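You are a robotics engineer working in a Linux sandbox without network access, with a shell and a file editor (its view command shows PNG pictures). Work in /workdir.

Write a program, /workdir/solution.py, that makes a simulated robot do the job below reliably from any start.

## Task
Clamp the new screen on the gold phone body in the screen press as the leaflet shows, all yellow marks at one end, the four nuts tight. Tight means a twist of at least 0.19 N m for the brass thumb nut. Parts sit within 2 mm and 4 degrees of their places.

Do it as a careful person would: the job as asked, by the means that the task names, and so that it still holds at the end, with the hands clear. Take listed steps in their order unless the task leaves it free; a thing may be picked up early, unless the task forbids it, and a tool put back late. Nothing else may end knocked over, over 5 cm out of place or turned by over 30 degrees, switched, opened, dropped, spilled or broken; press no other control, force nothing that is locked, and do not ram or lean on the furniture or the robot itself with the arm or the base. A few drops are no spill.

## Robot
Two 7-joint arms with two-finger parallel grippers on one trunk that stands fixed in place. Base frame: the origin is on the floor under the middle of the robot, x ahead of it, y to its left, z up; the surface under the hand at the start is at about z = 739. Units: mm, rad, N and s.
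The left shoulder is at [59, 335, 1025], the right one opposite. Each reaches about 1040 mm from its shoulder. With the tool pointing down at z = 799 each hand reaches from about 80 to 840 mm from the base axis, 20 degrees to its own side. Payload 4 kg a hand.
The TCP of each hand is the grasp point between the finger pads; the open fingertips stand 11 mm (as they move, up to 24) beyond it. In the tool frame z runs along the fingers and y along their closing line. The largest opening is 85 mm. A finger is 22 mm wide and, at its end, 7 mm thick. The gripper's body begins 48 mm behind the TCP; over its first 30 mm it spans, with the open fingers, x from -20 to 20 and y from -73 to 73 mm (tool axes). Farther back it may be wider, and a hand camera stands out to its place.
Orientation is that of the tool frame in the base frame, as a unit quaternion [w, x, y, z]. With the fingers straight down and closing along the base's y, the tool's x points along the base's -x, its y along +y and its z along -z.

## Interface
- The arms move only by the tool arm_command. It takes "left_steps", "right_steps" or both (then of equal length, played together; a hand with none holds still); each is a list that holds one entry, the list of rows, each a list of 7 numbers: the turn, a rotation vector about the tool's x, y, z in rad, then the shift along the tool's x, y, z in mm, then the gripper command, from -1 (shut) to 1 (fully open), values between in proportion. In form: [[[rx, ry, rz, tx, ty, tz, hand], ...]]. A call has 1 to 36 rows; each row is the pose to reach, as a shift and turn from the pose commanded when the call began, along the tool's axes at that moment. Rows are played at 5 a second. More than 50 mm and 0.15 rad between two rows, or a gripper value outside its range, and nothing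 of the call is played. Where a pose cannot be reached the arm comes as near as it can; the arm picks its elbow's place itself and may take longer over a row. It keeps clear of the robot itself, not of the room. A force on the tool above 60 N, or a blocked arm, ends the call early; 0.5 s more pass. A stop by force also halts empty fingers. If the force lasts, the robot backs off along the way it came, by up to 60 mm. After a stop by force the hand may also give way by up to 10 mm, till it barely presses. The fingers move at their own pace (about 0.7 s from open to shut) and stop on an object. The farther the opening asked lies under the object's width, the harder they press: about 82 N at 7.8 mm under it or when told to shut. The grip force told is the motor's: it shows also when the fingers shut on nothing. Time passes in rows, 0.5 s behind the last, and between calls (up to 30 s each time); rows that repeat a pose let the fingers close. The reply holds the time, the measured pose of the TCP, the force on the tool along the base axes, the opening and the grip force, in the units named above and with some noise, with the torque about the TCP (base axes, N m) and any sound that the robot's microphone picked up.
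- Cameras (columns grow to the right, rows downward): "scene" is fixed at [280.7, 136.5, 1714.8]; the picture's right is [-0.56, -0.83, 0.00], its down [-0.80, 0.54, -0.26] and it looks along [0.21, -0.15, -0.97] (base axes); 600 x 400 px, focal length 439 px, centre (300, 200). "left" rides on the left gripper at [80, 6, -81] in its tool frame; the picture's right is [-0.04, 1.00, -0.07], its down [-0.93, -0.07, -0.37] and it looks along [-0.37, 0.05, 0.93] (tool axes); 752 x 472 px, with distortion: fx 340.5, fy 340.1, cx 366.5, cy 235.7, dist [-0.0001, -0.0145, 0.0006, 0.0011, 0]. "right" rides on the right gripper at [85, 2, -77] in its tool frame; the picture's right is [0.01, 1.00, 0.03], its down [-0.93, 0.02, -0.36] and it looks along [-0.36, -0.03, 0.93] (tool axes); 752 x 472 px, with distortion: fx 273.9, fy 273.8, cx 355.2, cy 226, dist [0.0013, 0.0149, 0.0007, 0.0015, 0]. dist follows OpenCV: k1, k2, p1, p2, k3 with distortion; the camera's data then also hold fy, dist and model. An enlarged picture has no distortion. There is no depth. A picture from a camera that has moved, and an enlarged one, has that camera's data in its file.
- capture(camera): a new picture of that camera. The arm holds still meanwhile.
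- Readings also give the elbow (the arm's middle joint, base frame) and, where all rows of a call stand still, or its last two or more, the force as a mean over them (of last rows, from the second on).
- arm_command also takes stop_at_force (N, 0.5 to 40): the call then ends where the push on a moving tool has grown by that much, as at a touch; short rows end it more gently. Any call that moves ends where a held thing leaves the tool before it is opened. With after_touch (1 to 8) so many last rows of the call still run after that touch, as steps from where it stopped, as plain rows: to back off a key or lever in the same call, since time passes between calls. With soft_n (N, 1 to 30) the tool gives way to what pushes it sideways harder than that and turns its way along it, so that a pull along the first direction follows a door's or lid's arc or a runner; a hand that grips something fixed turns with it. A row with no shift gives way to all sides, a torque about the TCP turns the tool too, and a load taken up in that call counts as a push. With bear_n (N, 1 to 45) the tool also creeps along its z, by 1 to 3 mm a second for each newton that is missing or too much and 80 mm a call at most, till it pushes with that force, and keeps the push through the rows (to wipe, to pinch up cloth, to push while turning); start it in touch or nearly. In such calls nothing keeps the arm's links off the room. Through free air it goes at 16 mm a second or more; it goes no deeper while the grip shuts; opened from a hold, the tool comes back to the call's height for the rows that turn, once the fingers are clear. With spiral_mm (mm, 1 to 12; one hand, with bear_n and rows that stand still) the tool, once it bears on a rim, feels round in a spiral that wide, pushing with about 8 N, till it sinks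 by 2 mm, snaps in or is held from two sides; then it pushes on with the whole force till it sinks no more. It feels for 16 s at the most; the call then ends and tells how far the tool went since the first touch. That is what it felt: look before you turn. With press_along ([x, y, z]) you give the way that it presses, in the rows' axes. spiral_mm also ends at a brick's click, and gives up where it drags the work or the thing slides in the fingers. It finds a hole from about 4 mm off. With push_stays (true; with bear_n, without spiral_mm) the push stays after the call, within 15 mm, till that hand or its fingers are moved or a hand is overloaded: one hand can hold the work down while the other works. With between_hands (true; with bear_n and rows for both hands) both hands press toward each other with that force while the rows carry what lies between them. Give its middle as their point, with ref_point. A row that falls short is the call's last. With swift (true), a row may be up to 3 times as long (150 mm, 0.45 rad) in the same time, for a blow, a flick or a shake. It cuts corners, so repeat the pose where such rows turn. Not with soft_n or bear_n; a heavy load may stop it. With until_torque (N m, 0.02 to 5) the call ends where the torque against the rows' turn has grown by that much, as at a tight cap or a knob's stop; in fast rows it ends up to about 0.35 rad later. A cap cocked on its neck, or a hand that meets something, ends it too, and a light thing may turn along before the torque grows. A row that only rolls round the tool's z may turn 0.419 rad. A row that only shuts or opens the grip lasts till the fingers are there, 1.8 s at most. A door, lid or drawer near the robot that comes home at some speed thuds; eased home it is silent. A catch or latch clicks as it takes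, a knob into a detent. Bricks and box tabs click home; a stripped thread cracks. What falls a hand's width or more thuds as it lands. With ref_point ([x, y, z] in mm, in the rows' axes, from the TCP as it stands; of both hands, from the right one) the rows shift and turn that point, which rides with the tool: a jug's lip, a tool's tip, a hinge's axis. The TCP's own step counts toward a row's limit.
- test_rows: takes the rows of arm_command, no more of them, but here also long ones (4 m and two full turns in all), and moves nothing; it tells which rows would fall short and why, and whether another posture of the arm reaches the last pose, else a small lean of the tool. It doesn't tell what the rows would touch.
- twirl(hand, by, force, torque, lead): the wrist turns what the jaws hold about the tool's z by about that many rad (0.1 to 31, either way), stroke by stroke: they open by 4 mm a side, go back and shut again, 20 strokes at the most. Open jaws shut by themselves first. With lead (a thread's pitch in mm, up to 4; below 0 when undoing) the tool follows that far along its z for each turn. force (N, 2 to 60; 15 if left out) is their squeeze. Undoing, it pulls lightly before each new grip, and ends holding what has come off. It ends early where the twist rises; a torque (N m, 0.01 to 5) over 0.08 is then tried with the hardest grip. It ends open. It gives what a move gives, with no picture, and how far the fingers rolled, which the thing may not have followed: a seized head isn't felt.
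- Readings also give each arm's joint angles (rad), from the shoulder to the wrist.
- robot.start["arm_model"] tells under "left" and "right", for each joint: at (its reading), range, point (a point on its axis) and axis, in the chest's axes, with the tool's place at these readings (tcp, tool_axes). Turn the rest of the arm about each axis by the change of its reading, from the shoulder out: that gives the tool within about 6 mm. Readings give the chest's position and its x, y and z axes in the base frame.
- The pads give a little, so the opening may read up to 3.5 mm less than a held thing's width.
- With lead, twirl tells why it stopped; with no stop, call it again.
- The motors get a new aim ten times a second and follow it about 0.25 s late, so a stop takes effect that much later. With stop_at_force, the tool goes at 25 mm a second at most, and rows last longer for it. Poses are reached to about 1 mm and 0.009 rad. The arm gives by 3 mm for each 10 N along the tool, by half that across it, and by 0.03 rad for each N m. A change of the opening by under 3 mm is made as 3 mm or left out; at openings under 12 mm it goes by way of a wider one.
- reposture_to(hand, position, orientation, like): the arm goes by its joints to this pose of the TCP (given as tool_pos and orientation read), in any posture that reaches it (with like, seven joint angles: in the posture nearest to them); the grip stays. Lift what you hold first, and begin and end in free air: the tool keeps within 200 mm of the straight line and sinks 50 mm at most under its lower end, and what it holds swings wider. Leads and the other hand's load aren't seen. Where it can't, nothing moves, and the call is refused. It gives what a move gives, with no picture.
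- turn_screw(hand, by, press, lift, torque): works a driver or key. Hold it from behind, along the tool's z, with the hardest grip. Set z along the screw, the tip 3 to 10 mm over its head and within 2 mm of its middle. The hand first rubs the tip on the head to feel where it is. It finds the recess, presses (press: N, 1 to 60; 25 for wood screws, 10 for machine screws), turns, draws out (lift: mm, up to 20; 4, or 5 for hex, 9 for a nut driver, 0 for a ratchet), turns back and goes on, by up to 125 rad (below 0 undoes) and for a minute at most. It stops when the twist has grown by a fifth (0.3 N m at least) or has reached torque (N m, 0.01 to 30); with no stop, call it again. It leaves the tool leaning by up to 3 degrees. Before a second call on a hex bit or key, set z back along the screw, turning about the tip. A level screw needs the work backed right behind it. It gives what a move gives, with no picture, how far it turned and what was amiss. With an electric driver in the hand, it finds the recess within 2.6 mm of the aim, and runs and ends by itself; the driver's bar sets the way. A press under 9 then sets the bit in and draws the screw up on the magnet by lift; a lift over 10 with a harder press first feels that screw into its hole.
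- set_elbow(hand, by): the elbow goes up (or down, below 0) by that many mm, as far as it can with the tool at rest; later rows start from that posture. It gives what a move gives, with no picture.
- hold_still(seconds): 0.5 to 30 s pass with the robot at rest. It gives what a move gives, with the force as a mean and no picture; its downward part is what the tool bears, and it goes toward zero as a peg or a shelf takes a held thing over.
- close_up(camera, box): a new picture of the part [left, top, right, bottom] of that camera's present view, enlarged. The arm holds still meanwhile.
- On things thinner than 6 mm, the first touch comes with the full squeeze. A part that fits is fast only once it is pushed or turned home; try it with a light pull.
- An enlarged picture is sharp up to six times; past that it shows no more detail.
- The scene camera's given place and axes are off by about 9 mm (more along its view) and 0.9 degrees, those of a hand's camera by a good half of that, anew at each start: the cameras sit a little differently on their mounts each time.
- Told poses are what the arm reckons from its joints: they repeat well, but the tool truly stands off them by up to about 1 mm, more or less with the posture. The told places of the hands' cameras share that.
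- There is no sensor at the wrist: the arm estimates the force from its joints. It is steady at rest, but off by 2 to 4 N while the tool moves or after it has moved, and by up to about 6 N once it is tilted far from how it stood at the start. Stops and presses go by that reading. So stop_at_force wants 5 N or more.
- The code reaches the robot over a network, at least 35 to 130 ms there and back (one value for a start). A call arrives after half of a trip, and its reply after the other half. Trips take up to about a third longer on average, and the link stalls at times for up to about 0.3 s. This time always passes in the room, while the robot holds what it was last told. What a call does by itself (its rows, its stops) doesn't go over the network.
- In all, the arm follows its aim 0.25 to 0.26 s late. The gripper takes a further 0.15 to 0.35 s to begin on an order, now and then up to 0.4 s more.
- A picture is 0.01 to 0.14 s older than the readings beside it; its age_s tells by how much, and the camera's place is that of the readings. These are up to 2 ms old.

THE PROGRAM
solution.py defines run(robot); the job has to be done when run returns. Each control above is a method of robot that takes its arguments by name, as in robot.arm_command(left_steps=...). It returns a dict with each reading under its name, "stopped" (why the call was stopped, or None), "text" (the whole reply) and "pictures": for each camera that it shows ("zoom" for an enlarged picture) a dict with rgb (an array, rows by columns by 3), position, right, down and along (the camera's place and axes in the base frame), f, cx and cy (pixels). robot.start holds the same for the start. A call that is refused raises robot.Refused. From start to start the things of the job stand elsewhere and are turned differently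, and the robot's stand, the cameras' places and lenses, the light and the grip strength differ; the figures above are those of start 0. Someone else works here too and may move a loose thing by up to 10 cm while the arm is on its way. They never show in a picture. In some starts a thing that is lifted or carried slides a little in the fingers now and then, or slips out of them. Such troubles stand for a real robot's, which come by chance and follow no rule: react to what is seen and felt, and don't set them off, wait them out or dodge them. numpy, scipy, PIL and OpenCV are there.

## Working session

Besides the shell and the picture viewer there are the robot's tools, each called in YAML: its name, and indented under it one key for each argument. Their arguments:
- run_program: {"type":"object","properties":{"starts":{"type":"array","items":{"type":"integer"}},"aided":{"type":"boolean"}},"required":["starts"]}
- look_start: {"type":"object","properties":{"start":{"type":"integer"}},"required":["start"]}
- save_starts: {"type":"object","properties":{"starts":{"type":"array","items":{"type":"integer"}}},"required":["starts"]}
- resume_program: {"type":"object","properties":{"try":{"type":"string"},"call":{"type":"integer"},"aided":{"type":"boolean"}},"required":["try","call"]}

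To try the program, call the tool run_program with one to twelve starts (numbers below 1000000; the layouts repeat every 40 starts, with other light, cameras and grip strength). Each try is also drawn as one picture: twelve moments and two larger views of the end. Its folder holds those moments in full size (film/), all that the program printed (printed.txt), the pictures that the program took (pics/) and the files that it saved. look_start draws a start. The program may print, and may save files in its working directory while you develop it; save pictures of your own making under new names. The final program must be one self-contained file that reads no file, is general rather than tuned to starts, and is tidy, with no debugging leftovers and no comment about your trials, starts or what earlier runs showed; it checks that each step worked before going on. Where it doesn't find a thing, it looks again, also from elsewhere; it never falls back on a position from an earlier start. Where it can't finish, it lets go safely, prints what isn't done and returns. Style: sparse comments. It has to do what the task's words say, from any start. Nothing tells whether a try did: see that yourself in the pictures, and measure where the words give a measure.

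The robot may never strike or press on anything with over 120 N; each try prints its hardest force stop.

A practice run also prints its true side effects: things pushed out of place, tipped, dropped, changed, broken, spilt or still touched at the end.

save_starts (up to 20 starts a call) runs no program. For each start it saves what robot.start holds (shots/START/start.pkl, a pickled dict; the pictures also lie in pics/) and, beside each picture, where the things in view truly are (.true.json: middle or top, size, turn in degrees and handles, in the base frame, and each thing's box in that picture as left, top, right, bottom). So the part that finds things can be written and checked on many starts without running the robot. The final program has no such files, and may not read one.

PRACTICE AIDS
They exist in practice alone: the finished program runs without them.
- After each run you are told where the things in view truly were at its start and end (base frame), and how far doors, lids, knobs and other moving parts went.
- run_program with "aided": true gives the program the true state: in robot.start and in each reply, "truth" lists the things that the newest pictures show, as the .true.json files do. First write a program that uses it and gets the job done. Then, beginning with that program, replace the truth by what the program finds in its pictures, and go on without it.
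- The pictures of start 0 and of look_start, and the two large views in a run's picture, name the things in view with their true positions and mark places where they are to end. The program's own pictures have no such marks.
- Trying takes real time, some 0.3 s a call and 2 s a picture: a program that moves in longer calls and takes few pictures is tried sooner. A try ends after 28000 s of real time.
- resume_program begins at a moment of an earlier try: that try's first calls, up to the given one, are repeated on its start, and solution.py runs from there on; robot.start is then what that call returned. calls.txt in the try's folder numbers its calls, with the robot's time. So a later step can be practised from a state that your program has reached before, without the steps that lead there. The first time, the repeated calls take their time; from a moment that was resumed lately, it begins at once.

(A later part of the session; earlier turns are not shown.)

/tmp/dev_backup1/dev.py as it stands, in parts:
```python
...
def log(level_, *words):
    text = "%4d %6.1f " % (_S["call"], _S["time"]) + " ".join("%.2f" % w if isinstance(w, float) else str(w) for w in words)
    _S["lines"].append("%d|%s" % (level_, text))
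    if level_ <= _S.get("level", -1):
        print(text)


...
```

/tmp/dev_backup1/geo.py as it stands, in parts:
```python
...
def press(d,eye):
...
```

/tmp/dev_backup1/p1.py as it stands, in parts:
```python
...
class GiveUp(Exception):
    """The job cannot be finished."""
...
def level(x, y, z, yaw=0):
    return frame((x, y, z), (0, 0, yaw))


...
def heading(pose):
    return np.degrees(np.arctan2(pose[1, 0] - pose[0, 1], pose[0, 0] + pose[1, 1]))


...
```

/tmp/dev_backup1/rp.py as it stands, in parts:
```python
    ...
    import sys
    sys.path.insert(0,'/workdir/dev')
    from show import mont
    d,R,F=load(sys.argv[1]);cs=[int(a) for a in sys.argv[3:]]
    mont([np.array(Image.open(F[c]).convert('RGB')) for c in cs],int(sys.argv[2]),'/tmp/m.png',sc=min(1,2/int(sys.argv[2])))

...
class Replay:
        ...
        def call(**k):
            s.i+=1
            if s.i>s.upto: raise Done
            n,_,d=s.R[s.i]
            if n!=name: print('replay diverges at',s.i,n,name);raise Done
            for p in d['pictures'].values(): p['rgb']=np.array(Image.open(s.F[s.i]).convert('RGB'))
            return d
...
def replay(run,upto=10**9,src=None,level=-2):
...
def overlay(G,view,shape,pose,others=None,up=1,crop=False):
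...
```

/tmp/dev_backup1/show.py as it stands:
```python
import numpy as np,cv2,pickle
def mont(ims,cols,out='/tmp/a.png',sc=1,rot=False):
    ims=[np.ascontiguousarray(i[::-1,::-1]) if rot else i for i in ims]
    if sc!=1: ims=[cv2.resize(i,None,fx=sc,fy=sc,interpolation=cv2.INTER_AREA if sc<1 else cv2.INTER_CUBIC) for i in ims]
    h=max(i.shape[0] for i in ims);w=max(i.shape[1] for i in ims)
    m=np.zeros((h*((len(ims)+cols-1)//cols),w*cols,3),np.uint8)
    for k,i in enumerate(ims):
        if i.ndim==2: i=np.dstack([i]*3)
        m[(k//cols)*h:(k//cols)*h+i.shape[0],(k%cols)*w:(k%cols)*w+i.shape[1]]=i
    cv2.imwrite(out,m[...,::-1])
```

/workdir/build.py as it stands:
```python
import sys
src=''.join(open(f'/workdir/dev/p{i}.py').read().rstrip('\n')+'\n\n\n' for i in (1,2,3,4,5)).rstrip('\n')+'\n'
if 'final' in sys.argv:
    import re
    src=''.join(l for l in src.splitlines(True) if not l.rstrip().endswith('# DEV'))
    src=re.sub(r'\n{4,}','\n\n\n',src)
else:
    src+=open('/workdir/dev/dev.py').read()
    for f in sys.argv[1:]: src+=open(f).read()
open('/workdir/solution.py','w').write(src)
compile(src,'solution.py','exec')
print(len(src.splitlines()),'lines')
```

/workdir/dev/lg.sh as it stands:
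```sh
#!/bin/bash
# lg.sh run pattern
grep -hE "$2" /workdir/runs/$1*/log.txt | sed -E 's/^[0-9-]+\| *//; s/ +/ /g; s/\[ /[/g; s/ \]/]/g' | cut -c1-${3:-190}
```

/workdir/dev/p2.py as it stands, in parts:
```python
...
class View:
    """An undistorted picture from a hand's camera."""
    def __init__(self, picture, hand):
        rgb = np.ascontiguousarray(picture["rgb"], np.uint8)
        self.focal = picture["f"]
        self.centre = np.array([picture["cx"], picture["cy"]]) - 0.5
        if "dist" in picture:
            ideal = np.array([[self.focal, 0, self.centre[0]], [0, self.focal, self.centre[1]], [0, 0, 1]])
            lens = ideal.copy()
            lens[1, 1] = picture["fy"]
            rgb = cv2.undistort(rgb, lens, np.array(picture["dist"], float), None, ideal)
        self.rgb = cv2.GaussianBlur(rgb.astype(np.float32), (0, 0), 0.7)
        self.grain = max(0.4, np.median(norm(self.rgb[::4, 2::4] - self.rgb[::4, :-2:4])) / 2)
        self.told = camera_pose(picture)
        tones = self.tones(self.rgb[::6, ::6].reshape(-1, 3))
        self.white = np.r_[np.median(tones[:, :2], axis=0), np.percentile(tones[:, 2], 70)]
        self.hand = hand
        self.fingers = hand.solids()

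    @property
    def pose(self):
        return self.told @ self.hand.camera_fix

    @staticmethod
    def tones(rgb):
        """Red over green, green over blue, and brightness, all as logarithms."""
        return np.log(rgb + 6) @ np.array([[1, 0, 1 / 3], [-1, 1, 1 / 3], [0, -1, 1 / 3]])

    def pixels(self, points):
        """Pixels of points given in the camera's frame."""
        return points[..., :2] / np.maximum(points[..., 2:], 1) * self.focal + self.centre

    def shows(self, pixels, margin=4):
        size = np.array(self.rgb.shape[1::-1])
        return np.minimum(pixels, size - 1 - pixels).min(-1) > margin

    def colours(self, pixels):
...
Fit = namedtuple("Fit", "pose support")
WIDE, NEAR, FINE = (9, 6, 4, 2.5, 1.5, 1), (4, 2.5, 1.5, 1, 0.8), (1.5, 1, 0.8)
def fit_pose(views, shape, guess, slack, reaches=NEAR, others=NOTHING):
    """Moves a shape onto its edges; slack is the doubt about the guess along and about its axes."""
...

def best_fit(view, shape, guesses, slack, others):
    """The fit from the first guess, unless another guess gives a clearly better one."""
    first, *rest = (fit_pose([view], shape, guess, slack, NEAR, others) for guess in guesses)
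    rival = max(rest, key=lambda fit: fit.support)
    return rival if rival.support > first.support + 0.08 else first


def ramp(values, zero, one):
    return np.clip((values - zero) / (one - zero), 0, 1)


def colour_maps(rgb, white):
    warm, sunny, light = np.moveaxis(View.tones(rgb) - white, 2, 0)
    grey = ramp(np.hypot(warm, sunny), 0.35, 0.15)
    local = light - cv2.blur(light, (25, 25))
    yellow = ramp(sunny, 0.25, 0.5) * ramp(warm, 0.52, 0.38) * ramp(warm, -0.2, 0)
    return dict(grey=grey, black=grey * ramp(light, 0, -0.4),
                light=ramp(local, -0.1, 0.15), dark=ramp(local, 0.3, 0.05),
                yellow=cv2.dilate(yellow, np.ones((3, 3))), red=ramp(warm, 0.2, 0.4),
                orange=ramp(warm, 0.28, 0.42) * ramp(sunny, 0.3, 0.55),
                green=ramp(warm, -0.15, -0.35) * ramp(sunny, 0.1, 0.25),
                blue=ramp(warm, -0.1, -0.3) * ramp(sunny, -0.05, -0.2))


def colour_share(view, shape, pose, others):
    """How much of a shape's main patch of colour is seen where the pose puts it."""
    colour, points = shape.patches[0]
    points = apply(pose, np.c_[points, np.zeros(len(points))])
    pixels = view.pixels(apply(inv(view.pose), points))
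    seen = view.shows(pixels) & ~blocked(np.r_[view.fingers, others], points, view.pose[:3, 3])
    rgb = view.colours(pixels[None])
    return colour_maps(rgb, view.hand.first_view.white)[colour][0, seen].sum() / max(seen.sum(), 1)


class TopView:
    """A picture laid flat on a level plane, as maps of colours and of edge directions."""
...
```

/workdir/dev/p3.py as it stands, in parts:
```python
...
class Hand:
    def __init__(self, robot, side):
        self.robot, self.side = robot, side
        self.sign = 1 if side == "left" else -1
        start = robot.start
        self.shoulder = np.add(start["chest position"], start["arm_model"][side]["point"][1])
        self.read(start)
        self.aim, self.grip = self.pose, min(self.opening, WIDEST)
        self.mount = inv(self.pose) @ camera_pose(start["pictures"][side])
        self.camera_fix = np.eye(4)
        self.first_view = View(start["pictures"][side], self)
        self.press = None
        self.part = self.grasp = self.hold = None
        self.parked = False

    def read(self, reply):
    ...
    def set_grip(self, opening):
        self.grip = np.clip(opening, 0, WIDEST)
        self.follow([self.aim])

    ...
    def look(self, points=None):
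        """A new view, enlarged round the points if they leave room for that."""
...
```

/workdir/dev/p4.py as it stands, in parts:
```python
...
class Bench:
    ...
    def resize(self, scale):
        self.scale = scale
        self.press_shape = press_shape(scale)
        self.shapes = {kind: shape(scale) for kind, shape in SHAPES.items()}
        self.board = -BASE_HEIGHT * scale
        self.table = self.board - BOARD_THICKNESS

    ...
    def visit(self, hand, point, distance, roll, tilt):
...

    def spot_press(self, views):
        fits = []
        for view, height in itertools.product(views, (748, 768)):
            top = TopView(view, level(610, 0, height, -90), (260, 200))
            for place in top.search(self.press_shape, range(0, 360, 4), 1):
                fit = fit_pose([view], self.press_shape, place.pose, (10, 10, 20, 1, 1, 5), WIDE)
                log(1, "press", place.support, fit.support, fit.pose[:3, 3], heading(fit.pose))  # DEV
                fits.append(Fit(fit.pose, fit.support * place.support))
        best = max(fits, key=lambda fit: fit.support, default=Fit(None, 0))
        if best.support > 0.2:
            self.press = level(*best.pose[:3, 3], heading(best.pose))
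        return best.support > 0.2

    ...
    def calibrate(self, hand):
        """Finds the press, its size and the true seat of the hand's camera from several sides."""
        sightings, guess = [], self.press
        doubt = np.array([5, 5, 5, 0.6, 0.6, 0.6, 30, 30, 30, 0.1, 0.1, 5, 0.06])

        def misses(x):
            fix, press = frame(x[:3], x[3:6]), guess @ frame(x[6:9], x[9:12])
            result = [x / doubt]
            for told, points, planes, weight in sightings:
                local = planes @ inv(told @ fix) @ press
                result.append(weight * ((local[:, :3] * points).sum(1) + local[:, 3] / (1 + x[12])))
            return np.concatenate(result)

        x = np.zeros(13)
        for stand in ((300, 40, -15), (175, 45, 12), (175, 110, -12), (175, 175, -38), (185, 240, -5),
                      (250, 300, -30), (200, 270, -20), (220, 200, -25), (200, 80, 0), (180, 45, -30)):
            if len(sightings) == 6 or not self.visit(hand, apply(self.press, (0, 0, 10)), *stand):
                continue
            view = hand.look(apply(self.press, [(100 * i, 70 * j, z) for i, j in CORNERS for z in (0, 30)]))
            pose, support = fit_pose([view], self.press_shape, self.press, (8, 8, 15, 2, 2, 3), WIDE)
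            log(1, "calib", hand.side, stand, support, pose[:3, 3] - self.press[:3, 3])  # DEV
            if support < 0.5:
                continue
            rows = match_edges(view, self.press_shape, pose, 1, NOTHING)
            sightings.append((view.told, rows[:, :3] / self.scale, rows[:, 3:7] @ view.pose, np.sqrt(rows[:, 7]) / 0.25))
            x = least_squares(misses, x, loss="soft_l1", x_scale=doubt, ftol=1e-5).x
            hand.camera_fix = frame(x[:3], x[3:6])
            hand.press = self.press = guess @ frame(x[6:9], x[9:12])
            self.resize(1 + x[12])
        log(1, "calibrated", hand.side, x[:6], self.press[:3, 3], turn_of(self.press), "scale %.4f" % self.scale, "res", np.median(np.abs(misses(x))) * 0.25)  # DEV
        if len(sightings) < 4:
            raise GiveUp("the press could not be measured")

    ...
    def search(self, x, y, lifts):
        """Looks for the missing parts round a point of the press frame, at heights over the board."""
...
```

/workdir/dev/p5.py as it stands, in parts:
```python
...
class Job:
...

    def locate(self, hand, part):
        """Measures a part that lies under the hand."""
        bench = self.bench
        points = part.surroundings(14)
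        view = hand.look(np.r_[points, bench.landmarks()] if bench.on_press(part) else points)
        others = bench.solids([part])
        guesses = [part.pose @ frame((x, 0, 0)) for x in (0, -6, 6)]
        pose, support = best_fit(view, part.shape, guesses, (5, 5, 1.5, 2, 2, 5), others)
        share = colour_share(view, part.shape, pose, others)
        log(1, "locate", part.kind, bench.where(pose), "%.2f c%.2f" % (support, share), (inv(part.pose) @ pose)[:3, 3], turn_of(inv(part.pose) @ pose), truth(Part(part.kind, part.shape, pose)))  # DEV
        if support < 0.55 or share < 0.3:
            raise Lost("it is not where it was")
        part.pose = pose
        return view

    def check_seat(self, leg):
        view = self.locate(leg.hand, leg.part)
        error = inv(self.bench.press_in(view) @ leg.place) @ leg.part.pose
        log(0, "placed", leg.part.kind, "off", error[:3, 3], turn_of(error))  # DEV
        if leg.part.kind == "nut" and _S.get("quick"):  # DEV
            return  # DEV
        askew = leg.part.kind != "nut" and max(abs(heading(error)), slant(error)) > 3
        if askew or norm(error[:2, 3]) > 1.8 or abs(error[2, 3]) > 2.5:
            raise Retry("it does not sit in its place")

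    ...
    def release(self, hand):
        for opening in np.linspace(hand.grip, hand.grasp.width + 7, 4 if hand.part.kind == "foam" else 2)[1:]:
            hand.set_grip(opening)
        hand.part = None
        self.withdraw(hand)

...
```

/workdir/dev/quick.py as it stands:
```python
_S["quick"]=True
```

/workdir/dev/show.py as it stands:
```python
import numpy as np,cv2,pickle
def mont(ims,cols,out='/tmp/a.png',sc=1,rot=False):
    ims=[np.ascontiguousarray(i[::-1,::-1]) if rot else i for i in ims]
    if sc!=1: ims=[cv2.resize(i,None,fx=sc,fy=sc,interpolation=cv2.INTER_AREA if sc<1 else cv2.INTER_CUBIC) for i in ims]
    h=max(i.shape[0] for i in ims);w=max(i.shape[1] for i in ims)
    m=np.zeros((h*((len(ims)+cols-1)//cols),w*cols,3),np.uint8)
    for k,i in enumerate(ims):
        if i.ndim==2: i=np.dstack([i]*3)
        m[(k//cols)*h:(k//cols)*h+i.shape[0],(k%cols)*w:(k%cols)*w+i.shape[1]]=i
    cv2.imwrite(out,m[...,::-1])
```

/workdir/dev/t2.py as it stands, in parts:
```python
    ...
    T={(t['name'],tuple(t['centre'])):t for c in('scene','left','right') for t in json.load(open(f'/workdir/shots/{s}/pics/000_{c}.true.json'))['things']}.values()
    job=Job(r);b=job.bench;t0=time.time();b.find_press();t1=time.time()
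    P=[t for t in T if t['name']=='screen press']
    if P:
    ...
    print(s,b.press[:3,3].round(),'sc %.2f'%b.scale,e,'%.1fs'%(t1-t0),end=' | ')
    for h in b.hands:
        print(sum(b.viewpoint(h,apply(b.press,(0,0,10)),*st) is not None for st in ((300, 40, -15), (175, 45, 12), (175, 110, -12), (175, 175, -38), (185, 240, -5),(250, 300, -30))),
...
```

```bash
cd /workdir && cat > dev/ov.py <<'E'
# ov.py run cols call... : overlays of the part fits at these calls
import sys;sys.path.insert(0,'/workdir/dev')
from rp import *
from show import mont
cs=[int(a) for a in sys.argv[3:]]
G,job,fits=replay(sys.argv[1],max(cs))
ims=[]
for c in cs:
    fs=[f for f in fits if f['call']==c and len(f['shape'].rods)<4]
    f=fs[0];r=max(fs,key=lambda f:f['out'].support)
    if r['out'].support>f['out'].support+0.08: f=r
    ims.append(overlay(G,f['views'][0],f['shape'],f['out'].pose,f['rest'][1] if len(f['rest'])>1 else None))
n=int(sys.argv[2]);mont(ims,n,'/tmp/m.png',sc=min(1,2/n))
E
python dev/ov.py 013_start3 2 118 124 130 132 115 162
```

```text
Trying the plate again: it does not sit in its place
```

View /tmp/m.png

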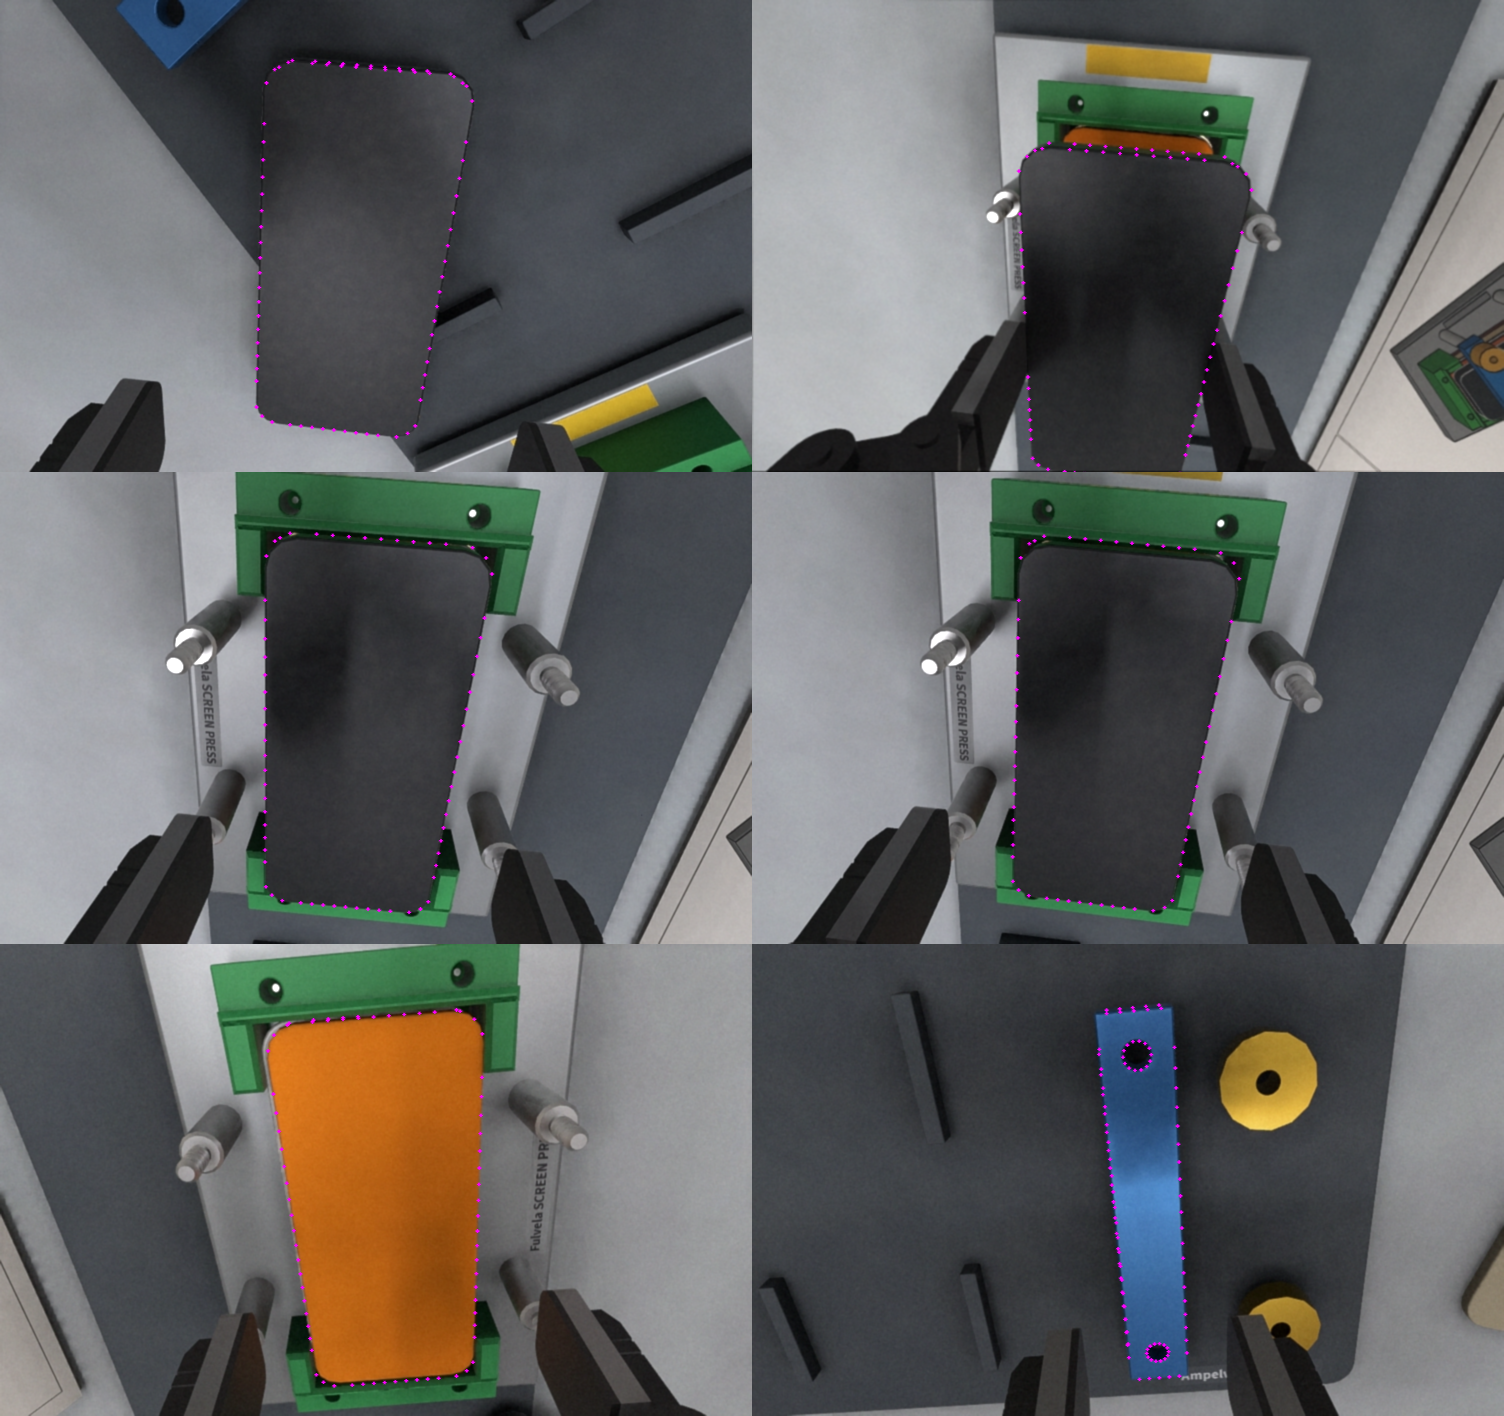

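```bash
cd /workdir && python - <<'E'
s=open('/workdir/dev/p4.py').read()
a=s.index('    def spot_press');b=s.index('        sightings, guess = ')
s=s[:a]+'''    def spot_press(self, view):
        fits = [Fit(None, 0)]
        for height in (-22, 0, 22):
            top = TopView(view, level(610, 0, self.press[2, 3] + height, -90), (260, 200))
            for place in top.search(self.press_shape, range(0, 360, 4), 1):
                if place.support > 0.25:
                    fits.append(fit_pose([view], self.press_shape, place.pose, (10, 10, 20, 1, 1, 5), WIDE))
                    log(1, "spot", place.support, fits[-1].support, fits[-1].pose[:3, 3], heading(fits[-1].pose))  # DEV
        return max(fits, key=lambda fit: fit.support)

    def find_press(self):
        def views():
            yield from (hand.first_view for hand in self.hands)
            for x, hand in itertools.product((620, 520, 700), self.hands[::-1]):
                if self.visit(hand, np.array([x, 60 * hand.sign, self.press[2, 3]]), 380, 40, 0):
                    yield hand.look()

        for view in views():
            pose, support = self.spot_press(view)
            if support > 0.65:
                eye = view.pose[:3, 3]
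                self.resize((eye[2] - self.press[2, 3]) / (eye[2] - pose[2, 3]))
                self.press = level(*eye + self.scale * (pose[:3, 3] - eye), heading(pose))
                return
        raise GiveUp("the press was not found")

    def calibrate(self, hand):
        """Finds the press, its size and the true seat of the hand's camera from several sides."""
'''+s[b:]
s=s.replace("30, 30, 30, 0.1, 0.1, 5, 0.06])","20, 20, 8, 0.1, 0.1, 5, 0.1])")
s=s.replace("        x = np.zeros(13)\n","        x = np.r_[np.zeros(12), self.scale - 1]\n")
s=s.replace('''            log(1, "calib", hand.side, stand, support, pose[:3, 3] - self.press[:3, 3])  # DEV
            if support < 0.5:
                continue
''','''            log(1, "calib", hand.side, stand, support, pose[:3, 3] - self.press[:3, 3])  # DEV
            if support < 0.7:
                pose, support = self.spot_press(view)
            if support < 0.6:
                continue
''')
open('/workdir/dev/p4.py','w').write(s)

s=open('/workdir/dev/p2.py').read()
a=s.index('def best_fit');b=s.index('def ramp')
s=s[:a]+'''def best_fit(view, shape, guesses, slack, others, reaches=NEAR):
    """The fit from the first guess, unless a wider search gives a clearly better one."""
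    first = fit_pose([view], shape, guesses[0], slack, reaches, others)
    rival = max((fit_pose([view], shape, guess, slack, NEAR, others) for guess in guesses),
                key=lambda fit: fit.support)
    return rival if rival.support > first.support + 0.08 else first


'''+s[b:]
open('/workdir/dev/p2.py','w').write(s)

s=open('/workdir/dev/p5.py').read()
s=s.replace("def locate(self, hand, part):","def locate(self, hand, part, reaches=NEAR):")
s=s.replace("(5, 5, 1.5, 2, 2, 5), others)","(5, 5, 1.5, 2, 2, 5), others, reaches)")
s=s.replace("view = self.locate(leg.hand, leg.part)","view = self.locate(leg.hand, leg.part, FINE)")
s=s.replace('''        for opening in np.linspace(hand.grip, hand.grasp.width + 7, 4 if hand.part.kind == "foam" else 2)[1:]:
            hand.set_grip(opening)
''','''        if hand.part.kind == "foam":
            for opening in np.linspace(hand.grip, hand.grasp.width, 4)[1:]:
                hand.set_grip(opening)
        hand.set_grip(hand.grasp.width + 7)
''')
open('/workdir/dev/p5.py','w').write(s)
E
python build.py dev/quick.py; sed 's/^    for h in b.hands:/    print("%.2f"%s0);continue\n&/; s/^    P=\[t for/    s0=b.scale\n&/' dev/t2.py | sed 's/^    job=Job(r);b=job.bench;t0=time.time();b.find_press();t1=time.time()/    job=Job(r);b=job.bench;t0=time.time()\n    try: b.find_press();t1=time.time()\n    except AttributeError: print(s,"needs look");continue/' > /tmp/t3.py; python /tmp/t3.py
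```

```text
1408 lines
0 [560.  27. 758.] sc 1.00 [-6. -0.  0.] 1.0s | 0.99
1 [682. -78. 750.] sc 1.08 [-13. -10.   8.] 2.0s | 1.03
2 [659. -98. 766.] sc 1.06 [ 7. -4. -8.] 1.0s | 1.09
3 [547. -49. 769.] sc 1.04 [  3.  -5. -11.] 1.1s | 1.08
4 [546. -71. 767.] sc 0.99 [ -0. -10.  -9.] 1.0s | 1.05
5 [608.  29. 754.] sc 1.01 [ 5. -6.  4.] 1.0s | 1.04
6 [547.  55. 757.] sc 1.02 [-4.  4.  1.] 1.0s | 1.02
7 [606. -59. 758.] sc 0.93 [ 3. -1. -0.] 1.0s | 0.95
8 [674. -59. 753.] sc 0.96 [-7.  5.  5.] 1.1s | 0.93
9 [611.  42. 757.] sc 1.08 [ 1. 17.  1.] 1.0s | 1.04
10 [636. -18. 758.] sc 0.99 [-7. 10.  0.] 0.9s | 0.98
11 [546.  27. 753.] sc 0.98 [-7.  8.  5.] 0.9s | 0.97
12 [559.  26. 756.] sc 0.93 [-0. -3.  2.] 1.0s | 0.94
13 [668. -46. 768.] sc 1.03 [ 15.  -8. -10.] 0.8s | 1.08
14 [669. -31. 758.] sc 0.98 [ 15.  -8. -10.] 0.8s | 0.98
15 [630. -88. 768.] sc 0.94 [ 14. -12. -10.] 1.0s | 1.00
16 [660.  -2. 749.] sc 0.95 [-14.   7.   9.] 0.9s | 0.92
17 [690. -21. 760.] sc 0.95 [ 1.  4. -2.] 0.9s | 0.94
18 [641.  90. 762.] sc 0.98 [-8. -5. -4.] 1.0s | 0.99
19 [624. 106. 766.] sc 0.95 [ 1. 11. -8.] 1.0s | 0.92
```

```bash
cd /workdir && python - <<'E'
s=open('/workdir/dev/p2.py').read()
s=s.replace('''        tones = self.tones(self.rgb[::6, ::6].reshape(-1, 3))
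        self.white = np.r_[np.median(tones[:, :2], axis=0), np.percentile(tones[:, 2], 70)]
''','')
a=s.index('    @staticmethod\n    def tones');b=s.index('    def pixels')
s=s[:a]+s[b:]
s=s.replace('''def colour_maps(rgb, white):
    warm, sunny, light = np.moveaxis(View.tones(rgb) - white, 2, 0)''','''def tones(rgb):
    """Red over green, green over blue, and brightness, all as logarithms."""
    return np.log(rgb + 6) @ np.array([[1, 0, 1 / 3], [-1, 1, 1 / 3], [0, -1, 1 / 3]])


def white_point(rgb):
    warm, sunny, light = tones(rgb[::6, ::6].reshape(-1, 3)).T
    return np.array([np.median(warm), np.median(sunny), np.percentile(light, 70)])


def colour_maps(rgb, white):
    warm, sunny, light = np.moveaxis(tones(rgb) - white, 2, 0)''')
s=s.replace("view.hand.first_view.white","view.hand.white").replace("view.white","view.hand.white")
open('/workdir/dev/p2.py','w').write(s)
s=open('/workdir/dev/p3.py').read()
s=s.replace("        self.press = None\n","        self.white = white_point(self.first_view.rgb)\n        self.press = None\n")
open('/workdir/dev/p3.py','w').write(s)
E
python build.py dev/quick.py
```

```text
1412 lines
```

run_program:
  starts: [1,17,19,2]
  aided: true

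```text
start 1: the program ran to its end; ended at 537 s after 274 calls; force stops 0; side effects: none; picture: runs/014_start1/film.png
truly, at the start (base frame, mm): green mould end middle [786.0, -31.0, 749.0], turned -4.0 degrees; blue clamp bar middle [713.0, 200.0, 748.0], turned -94.0 degrees; green mould end middle [779.0, -138.0, 749.0], turned -4.0 degrees; blue clamp bar middle [661.0, -356.0, 748.0], turned 91.0 degrees; gold phone body middle [663.0, 106.0, 747.0], turned 79.0 degrees; new white screen middle [752.0, 101.0, 745.0], turned 94.0 degrees; orange foam pad middle [647.0, -256.0, 743.0], turned -94.0 degrees; black pressure plate middle [731.0, -262.0, 748.0], turned -94.0 degrees; brass thumb nut middle [673.0, 247.0, 743.0], turned -76.0 degrees; brass thumb nut middle [744.0, 236.0, 743.0], turned -101.0 degrees; brass thumb nut middle [650.0, -411.0, 743.0], turned 81.0 degrees; brass thumb nut middle [722.0, -402.0, 743.0], turned 61.0 degrees; screen press middle [682.0, -78.0, 766.0], turned -94.0 degrees; grey job board middle [710.0, -80.0, 737.0], turned -94.0 degrees; blue contact plate middle [605.0, -547.0, 747.0], turned -93.0 degrees
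truly, at the end (base frame, mm): green mould end middle [686.0, -13.0, 763.0], turned 86.0 degrees; blue clamp bar middle [680.0, -113.0, 786.0], turned -94.0 degrees; green mould end middle [677.0, -143.0, 763.0], turned -94.0 degrees; blue clamp bar middle [684.0, -44.0, 786.0], turned 86.0 degrees; gold phone body middle [682.0, -78.0, 760.0], turned -94.0 degrees; new white screen middle [682.0, -78.0, 766.0], turned -94.0 degrees; orange foam pad middle [682.0, -78.0, 770.0], turned -93.0 degrees; black pressure plate middle [682.0, -78.0, 777.0], turned -93.0 degrees; brass thumb nut middle [632.0, -41.0, 801.0], turned -169.0 degrees; brass thumb nut middle [735.0, -47.0, 802.0], turned 79.0 degrees; brass thumb nut middle [628.0, -109.0, 802.0], turned -91.0 degrees; brass thumb nut middle [731.0, -116.0, 801.0], turned 64.0 degrees; blue contact plate middle [605.0, -547.0, 747.0], turned -93.0 degrees; green radio board middle [685.0, -551.0, 746.0], turned -93.0 degrees; test fixture middle [618.0, -684.0, 756.0], turned -93.0 degrees; beige job board middle [643.0, -685.0, 738.0], turned -93.0 degrees
 274  536.5 end: real 880 cpu 32 retries 0

start 17: the program ran to its end; ended at 235 s after 131 calls; force stops 0; side effects: none; picture: runs/014_start17/film.png
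truly, at the start (base frame, mm): green mould end middle [794.0, 17.0, 759.0], turned -177.0 degrees; blue clamp bar middle [748.0, 253.0, 759.0], turned 93.0 degrees; green mould end middle [795.0, -113.0, 759.0], turned 18.0 degrees; blue clamp bar middle [686.0, -308.0, 759.0], turned -121.0 degrees; gold phone body middle [745.0, -223.0, 759.0], turned 56.0 degrees; new white screen middle [773.0, 153.0, 757.0], turned -94.0 degrees; orange foam pad middle [647.0, -201.0, 755.0], turned -96.0 degrees; black pressure plate middle [677.0, 156.0, 759.0], turned -78.0 degrees; brass thumb nut middle [716.0, 311.0, 754.0], turned -163.0 degrees; brass thumb nut middle [760.0, 301.0, 754.0], turned 103.0 degrees; brass thumb nut middle [644.0, -358.0, 754.0], turned -164.0 degrees; brass thumb nut middle [690.0, -364.0, 754.0], turned -174.0 degrees; screen press middle [690.0, -21.0, 775.0], turned -96.0 degrees; grey job board middle [719.0, -24.0, 749.0], turned -96.0 degrees
truly, at the end (base frame, mm): green mould end middle [697.0, 37.0, 771.0], turned 84.0 degrees; blue clamp bar middle [748.0, 253.0, 759.0], turned 93.0 degrees; green mould end middle [685.0, -78.0, 771.0], turned -96.0 degrees; blue clamp bar middle [686.0, -308.0, 759.0], turned -121.0 degrees; gold phone body middle [691.0, -21.0, 769.0], turned -96.0 degrees; new white screen middle [773.0, 153.0, 757.0], turned -94.0 degrees; orange foam pad middle [647.0, -201.0, 755.0], turned -96.0 degrees; black pressure plate middle [677.0, 156.0, 759.0], turned -78.0 degrees; brass thumb nut middle [716.0, 311.0, 754.0], turned -163.0 degrees; brass thumb nut middle [760.0, 301.0, 754.0], turned 103.0 degrees; brass thumb nut middle [644.0, -358.0, 754.0], turned -164.0 degrees; brass thumb nut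 middle [690.0, -364.0, 754.0], turned -174.0 degrees; blue contact plate middle [584.0, -474.0, 758.0], turned -101.0 degrees; test fixture middle [578.0, -611.0, 768.0], turned -101.0 degrees; green radio board middle [663.0, -490.0, 758.0], turned -101.0 degrees; beige job board middle [602.0, -616.0, 750.0], turned -101.0 degrees
Trying the screen again: it is not where it was
Trying the screen again: it lies differently
Trying the screen again: the fingers did not get hold
Trying the screen again: the fingers did not get hold
Trying the screen again: it lies differently
Trying the screen again: the fingers did not get hold
Trying the screen again: the fingers did not get hold
Trying the screen again: the fingers did not get hold
Trying the screen again: the fingers did not get hold
Not done, as the screen could not be fitted. Still to fit: screen, foam, plate, bar, bar, nut, nut, nut, nut
 131  234.7 end: real 285 cpu 19 retries 9

start 19: the program ran to its end; ended at 643 s after 358 calls; force stops 0; side effects: none; picture: runs/014_start19/film.png
truly, at the start (base frame, mm): green mould end middle [737.0, 153.0, 766.0], turned -154.0 degrees; blue clamp bar middle [604.0, 377.0, 766.0], turned 84.0 degrees; green mould end middle [745.0, 65.0, 766.0], turned -21.0 degrees; blue clamp bar middle [667.0, -159.0, 766.0], turned -84.0 degrees; gold phone body middle [701.0, -71.0, 765.0], turned -91.0 degrees; new white screen middle [666.0, 284.0, 763.0], turned -95.0 degrees; orange foam pad middle [619.0, -69.0, 763.0], turned -84.0 degrees; black pressure plate middle [564.0, 271.0, 766.0], turned 94.0 degrees; brass thumb nut middle [580.0, 428.0, 761.0], turned 117.0 degrees; brass thumb nut middle [649.0, 415.0, 761.0], turned -89.0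 degrees; brass thumb nut middle [637.0, -225.0, 761.0], turned -76.0 degrees; brass thumb nut middle [687.0, -194.0, 761.0], turned 88.0 degrees; blue contact plate middle [657.0, -411.0, 764.0], turned -78.0 degrees; screen press middle [624.0, 106.0, 781.0], turned -84.0 degrees; green radio board middle [732.0, -395.0, 764.0], turned -78.0 degrees; grey job board middle [653.0, 109.0, 755.0], turned -84.0 degrees
truly, at the end (base frame, mm): green mould end middle [619.0, 163.0, 778.0], turned 96.0 degrees; blue clamp bar middle [622.0, 136.0, 798.0], turned 96.0 degrees; green mould end middle [633.0, 48.0, 778.0], turned -84.0 degrees; blue clamp bar middle [629.0, 75.0, 798.0], turned -84.0 degrees; gold phone body middle [626.0, 106.0, 776.0], turned -84.0 degrees; new white screen middle [626.0, 106.0, 781.0], turned -84.0 degrees; orange foam pad middle [627.0, 105.0, 785.0], turned -84.0 degrees; black pressure plate middle [626.0, 106.0, 791.0], turned 96.0 degrees; brass thumb nut middle [668.0, 141.0, 813.0], turned 105.0 degrees; brass thumb nut middle [675.0, 80.0, 813.0], turned 125.0 degrees; brass thumb nut middle [577.0, 131.0, 813.0], turned 87.0 degrees; brass thumb nut middle [584.0, 70.0, 813.0], turned 36.0 degrees; blue contact plate middle [657.0, -411.0, 764.0], turned -78.0 degrees
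Trying the bar again: it does not go in
Trying the nut again: the fingers did not get hold
Trying the nut again: it is not where it was
Trying the nut again: it slipped out of the fingers
Trying the nut again: it slipped out of the fingers
 358  643.0 end: real 1439 cpu 23 retries 5

start 2: the program ran to its end; ended at 448 s after 244 calls; force stops 0; side effects: none; picture: runs/014_start2/film.png
truly, at the start (base frame, mm): green mould end middle [770.0, -58.0, 765.0], turned 173.0 degrees; blue clamp bar middle [706.0, 173.0, 764.0], turned 81.0 degrees; green mould end middle [758.0, -163.0, 765.0], turned 173.0 degrees; blue clamp bar middle [655.0, -375.0, 764.0], turned 90.0 degrees; gold phone body middle [657.0, 89.0, 764.0], turned 82.0 degrees; new white screen middle [743.0, 74.0, 761.0], turned 80.0 degrees; orange foam pad middle [614.0, -271.0, 759.0], turned -97.0 degrees; black pressure plate middle [702.0, -282.0, 764.0], turned 83.0 degrees; brass thumb nut middle [688.0, 230.0, 760.0], turned -20.0 degrees; brass thumb nut middle [744.0, 211.0, 760.0], turned -29.0 degrees; brass thumb nut middle [605.0, -415.0, 760.0], turned 159.0 degrees; brass thumb nut middle [679.0, -440.0, 760.0], turned -175.0 degrees; screen press middle [659.0, -98.0, 782.0], turned -97.0 degrees; grey job board middle [688.0, -102.0, 753.0], turned -97.0 degrees; blue contact plate middle [577.0, -562.0, 762.0], turned -104.0 degrees; green radio board middle [651.0, -581.0, 762.0], turned -104.0 degrees
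truly, at the end (base frame, mm): green mould end middle [652.0, -162.0, 779.0], turned -97.0 degrees; blue clamp bar middle [663.0, -64.0, 801.0], turned 84.0 degrees; green mould end middle [667.0, -34.0, 779.0], turned 84.0 degrees; blue clamp bar middle [653.0, -386.0, 763.0], turned 174.0 degrees; gold phone body middle [659.0, -98.0, 776.0], turned -96.0 degrees; new white screen middle [660.0, -98.0, 782.0], turned -97.0 degrees; orange foam pad middle [659.0, -99.0, 786.0], turned -97.0 degrees; black pressure plate middle [659.0, -99.0, 793.0], turned 83.0 degrees; brass thumb nut middle [688.0, 230.0, 760.0], turned -20.0 degrees; brass thumb nut middle [744.0, 211.0, 760.0], turned -29.0 degrees; brass thumb nut middle [605.0, -415.0, 760.0], turned 159.0 degrees; brass thumb nut middle [679.0, -440.0, 760.0], turned -175.0 degrees; blue contact plate middle [577.0, -562.0, 762.0], turned -104.0 degrees; test fixture middle [563.0, -692.0, 771.0], turned -104.0 degrees; green radio board middle [651.0, -581.0, 762.0], turned -104.0 degrees; beige job board middle [586.0, -698.0, 754.0], turned -104.0 degrees
the left hand was stopped: out of reach
the left hand was stopped: out of reach
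the left hand was stopped: out of reach
the left hand was stopped: out of reach
Trying the bar again: it slipped out of the fingers
Trying the bar again: the fingers did not get hold
Trying the bar again: the fingers did not get hold
Trying the bar again: it is not where it was
Not done, as no bar was found. Still to fit: bar, nut, nut, nut, nut
 244  447.9 end: real 612 cpu 35 retries 4
```

```bash
cd /workdir; dev/lg.sh 014_start17 'screen' | head -24; dev/lg.sh 014_start17 '^2\| +(7[7-9]|8[0-9]|9[0-4]) .*move' | head -20
```

```text
17 27.8 cand screen (193.3 76.2 -0.2 y151.5 s4.7) 0.65 0.69
17 27.8 cand screen (183.4 -25.4 -1.9 y0.1 s7.2) 0.43 0.53
17 27.8 cand screen (192.7 75.6 4.9 y152.8 s6.0) 0.62 0.68
17 27.8 found screen (192.7 75.6 4.9 y152.8 s6.0) 0.42 T[-25.1 -372.4 7.] yaw -94.0/57 tilt 0
79 147.4 plan screen 4.8 right tilt -0 lean 0 w 55/65 [0. -0. 16.4] rolls [127, 302]
81 150.4 locate screen (190.7 77.2 5.6 y152.2 s6.0) 0.23 c0.00 [0.45 0.75 0.36] [-0.57 -0.21 -0.88] T[-25.5 -371.6 7.4] yaw -94.0/56 tilt 0
81 150.4 RETRY screen it is not where it was
85 156.2 cand screen (182.8 -23.3 -1.5 y0.5 s7.3) 0.44 0.47
85 156.2 cand screen (181.9 -24.0 11.9 y-179.6 s5.7) 0.44 0.35
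85 156.2 cand screen (186.0 -19.5 23.7 y-179.5 s1.7) 0.49 0.36
85 156.2 cand screen (31.9 2.4 43.2 y0.4 s3.9) 0.62 0.45
89 162.6 cand screen (6.5 4.7 3.4 y0.9 s2.8) 0.56 0.63
89 162.6 cand screen (1.4 4.1 5.4 y0.7 s1.5) 0.72 0.60
89 162.6 cand screen (2.8 3.0 9.7 y1.7 s6.4) 0.69 0.68
89 162.6 cand screen (-1.0 2.8 9.9 y-0.7 s3.9) 0.69 0.72
89 162.6 cand screen (2.8 0.9 16.5 y0.1 s5.7) 0.60 0.70
89 162.6 cand screen (-29.2 3.1 16.2 y18.6 s1.7) 0.42 0.37
89 162.6 cand screen (-169.5 60.3 8.4 y5.7 s6.5) 0.77 0.72
89 162.6 cand screen (2.9 1.5 14.7 y0.4 s4.7) 0.55 0.76
89 162.6 cand screen (11.6 -4.1 34.3 y2.2 s12.3) 0.59 0.49
89 162.6 cand screen (-23.4 -5.4 28.9 y-3.0 s3.0) 0.46 0.36
89 162.6 cand screen (2.7 -4.7 33.0 y-1.4 s9.0) 0.54 0.45
89 162.6 cand screen (-152.1 46.0 32.8 y6.4 s8.2) 0.51 0.37
89 162.6 cand screen (-17.0 -5.4 35.7 y-4.0 s4.7) 0.47 0.38
77 145.8 move right 1 err [0.55 0.15 2.51] [-0.03 -0.07 -0.09] F [-0.1 -0.3 -1.4] open 62.4 T -0.02 roll 125/122 
78 147.4 move right 5 err [0.14 -0.03 -2.37] [-0.02 -0.05 -0.06] F [1. -0.9 -1.4] open 62.4 T -0.12 roll 124/122 
80 150.4 move right 8 err [-0.58 -0.86 -1.97] [0.13 0.21 0.1] F [-0.4 0.9 -1.9] open 65.3 T -0.08 roll 131/128 
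82 154.5 move right 16 err [-0.19 -0.73 -1.45] [-0.08 -0.02 0.18] F [0.2 0.8 -3.] open 85.1 T 0.03 roll 47/40 
84 156.2 move right 5 err [-0.54 -0.33 -0.89] [-0.01 -0.01 -0.19] F [0.8 0.7 -2.5] open 85.1 T 0.02 roll 46/41 
86 160.8 move right 9 err [-0.35 0.71 -0.13] [0.13 -0.19 0.11] F [1.3 0.6 -2.3] open 85.1 T 0.05 roll 48/40 
88 162.6 move right 5 err [0.13 -0.6 0.1] [-0.24 0.11 0.06] F [0.5 0.1 -1.] open 85.1 T -0.04 roll 48/40 
90 168.3 move right 13 err [-0.2 -0.36 -0.07] [0.02 -0.16 0.05] F [-1. -0.8 -1.9] open 85.1 T -0.07 roll 65/65 
91 171.9 move left 14 err [-0.36 -0.06 -1.43] [-0.09 -0.1 -0.06] F [-1.4 0.6 -0.4] open 65.6 T -0.05 roll 110/104 
93 173.8 move left 4 err [0.37 -0.11 -0.86] [0.02 0.04 0.05] F [-1.1 0.9 0.2] open 65.6 T -0.07 roll 110/106 
```

```bash
cd /workdir && dev/lg.sh 014_start17 '(locate|found|gripped|plan) screen' | head -12;  dev/lg.sh 014_start2 'as far' 330 | head -3; dev/lg.sh 014_start2 'found' 60 | head -13;  dev/lg.sh 014_start2 'bar' | grep -v cand | tail -16
```

```text
17 27.8 found screen (192.7 75.6 4.9 y152.8 s6.0) 0.42 T[-25.1 -372.4 7.] yaw -94.0/57 tilt 0
79 147.4 plan screen 4.8 right tilt -0 lean 0 w 55/65 [0. -0. 16.4] rolls [127, 302]
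81 150.4 locate screen (190.7 77.2 5.6 y152.2 s6.0) 0.23 c0.00 [0.45 0.75 0.36] [-0.57 -0.21 -0.88] T[-25.5 -371.6 7.4] yaw -94.0/56 tilt 0
89 162.6 found screen (-169.5 60.3 8.4 y5.7 s6.5) 0.55 T[-5.1 -11.6 10.3] yaw -94.0/-90 tilt 0
89 162.6 plan screen 12.9 left tilt 7 lean -8 w 55/65 [-2.46 -2.79 13.58] rolls [104, 109]
92 171.9 locate screen (-164.4 62.3 12.3 y3.1 s5.6) 0.65 c1.00 [4.88 1.27 4.44] [1.91 -0.12 -2.44] T[-3.5 -16.9 14.2] yaw -94.0/-93 tilt 0
92 171.9 plan screen 10.4 left tilt -0 lean -8 w 55/65 [0. -2.81 12.39] rolls [106, 116]
94 173.8 locate screen (-162.6 62.0 13.4 y3.3 s5.4) 0.62 c1.00 [1.69 -0.46 1.26] [-0.23 -0.25 0.21] T[-4.1 -18.6 15.3] yaw -94.0/-93 tilt 0
96 178.7 gripped screen 54.8 50.4 [-1. 0.8 0.] [0.03 -0.27 -0.35]
98 181.6 plan screen 11.5 left tilt -0 lean -8 w 55/65 [-6.62 -2.81 12.39] rolls [106, 115]
100 183.3 locate screen (-162.7 61.6 14.2 y3.1 s5.2) 0.60 c1.00 [-0.22 -0.42 0.69] [-0.34 -0.41 -0.26] T[-4.5 -18.5 16.] yaw -94.0/-93 tilt 0
102 188.2 gripped screen 54.8 50.4 [-1.3 0.6 -1.1] [0.2 0.36 -0.32]
23 39.8 move left 13 err [-7.36 -23.67 4.49] [-2.62 -15.13 43.33] F [0. -2. 3.] open 85.2 T 0.05 roll 67/67 ['left hand out of reach, approached as far as the arm can: row 5 (row 5: joint 4 at its end (1 is at the shoulder); short by 3.0 mm and 0.122 rad)']
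24 41.5 move left 22 err [25.84 19.31 -7.99] [-1.89 -6.67 148.05] F [1.4 -1.5 2.6] open 85.2 T 0.18 roll 78/78 ['left hand out of reach, approached as far as the arm can: row 3 (row 3: joint 4 at its end (1 is at the shoulder); short by 2.0 mm and 0.122 rad)']
25 42.6 move left 22 err [41.32 32.9 -36.79] [-1.59 -24.95 151.71] F [-2. -1. 2.9] open 85.2 T 0.09 roll 82/82 ['left hand out of reach, approached as far as the arm can: row 2 (row 2: joint 4 at its end (1 is at the shoulder); short by 3.0 mm and 0.122 rad)']
17 27.2 found foam (176.3 -23.9 -5.4 y0.0 s1.8) 0.90 T[-0.2 
17 27.2 found nut (337.0 59.8 1.6 y3.9 s0.0) 0.86 T[-1.5 -0.
17 27.2 found bar (275.4 29.1 1.6 y96.3 s1.9) 0.86 T[-0.6 -0
17 27.2 found mould (52.9 97.4 8.8 y-0.1 s0.3) 0.82 T[0.3 -1
17 27.2 found nut (321.2 -16.8 0.8 y3.3 s0.1) 0.75 T[-1.6 -0
17 27.2 found plate (176.1 65.8 1.5 y-0.0 s0.7) 0.67 T[1. 0.
37 61.3 found body (-185.3 -23.9 1.4 y178.8 s0.3) 0.97 T[-0.
37 61.3 found screen (-180.6 64.1 -3.8 y177.1 s0.8) 0.97 T[0
37 61.3 found nut (-329.0 -9.5 0.9 y-3.6 s0.0) 0.86 T[-0.6 0
37 61.3 found bar (-274.9 15.1 1.2 y87.6 s4.7) 0.82 T[-0.3 1
37 61.3 found nut (-316.3 48.3 1.4 y3.0 s0.0) 0.79 T[-0.6 0.
37 61.3 found mould (-52.5 97.5 6.3 y0.0 s0.2) 0.77 T[1.3 0.
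161 300.7 found bar (287.0 26.0 -0.6 y90.1 s3.2) 0.62 T[-0.4
166 313.6 RETRY bar the fingers did not get hold
167 315.4 plan bar 4.2 right tilt -0 lean 0 w 21/32 [7.41 -0. 16.96] rolls [177, 210]
169 316.9 locate bar (286.6 25.0 -2.2 y89.6 s4.1) 0.70 c0.99 [-0.85 0.38 -1.39] [0.62 1.18 -0.49] T[-1.4 -0.5 -3.2] yaw 83.0/-7 tilt 44
171 323.2 gripped bar 21.2 16.8 [1.3 -0.2 -0.8] [-0.59 0.05 -0.09]
172 324.4 RETRY bar the fingers did not get hold
173 326.2 plan bar 4.2 right tilt -0 lean 0 w 21/32 [-7.41 -0. 16.96] rolls [177, 210]
175 327.8 locate bar (285.4 24.9 -2.8 y88.6 s4.4) 0.28 c0.61 [-0.1 1.15 -0.69] [-0.27 1.08 -1.02] T[-1.5 2.7 -3.8] yaw 173.0/-8 tilt 90
175 327.8 RETRY bar it is not where it was
203 374.6 plan bar 4.9 left tilt 7 lean 0 w 21/32 [-2.97 0. 18.12] rolls [191, 209]
206 382.4 locate bar (-274.4 15.3 -0.1 y87.5 s4.8) 0.90 c1.00 [0.2 -0.6 -1.27] [0.04 0.65 -0.06] T[-0.2 1. -1.] yaw 81.0/-9 tilt 0
208 387.6 gripped bar 21.2 21.5 [0.1 -0.6 2.2] [0.23 0.36 -0.22]
212 392.8 sight bar 0.81 c1.00 [-0.12 0.47 2.33] [0.26 -0.23 -0.19] T[0.7 0.6 1.4] yaw 83.0/-7 tilt 5
214 394.6 sight bar 0.91 c1.00 [0.43 -0.42 1.03] [0.01 -0.7 0.01] T[1.5 0.5 2.] yaw 83.0/-7 tilt 5
215 397.8 down bar [-0.25 0.4 1.32] [-2.5 -1.2 7.2]
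218 401.1 locate bar (-34.2 0.4 39.9 y90.2 s0.2) 0.83 c1.00 [-0.04 0.4 -0.04] [0.18 -0.13 0.17] T[0.7 0.6 1.6] yaw 84.0/-6 tilt 0
218 401.1 placed bar off [-0.14 0.5 0.13] [0.2 -0.13 0.19]
```

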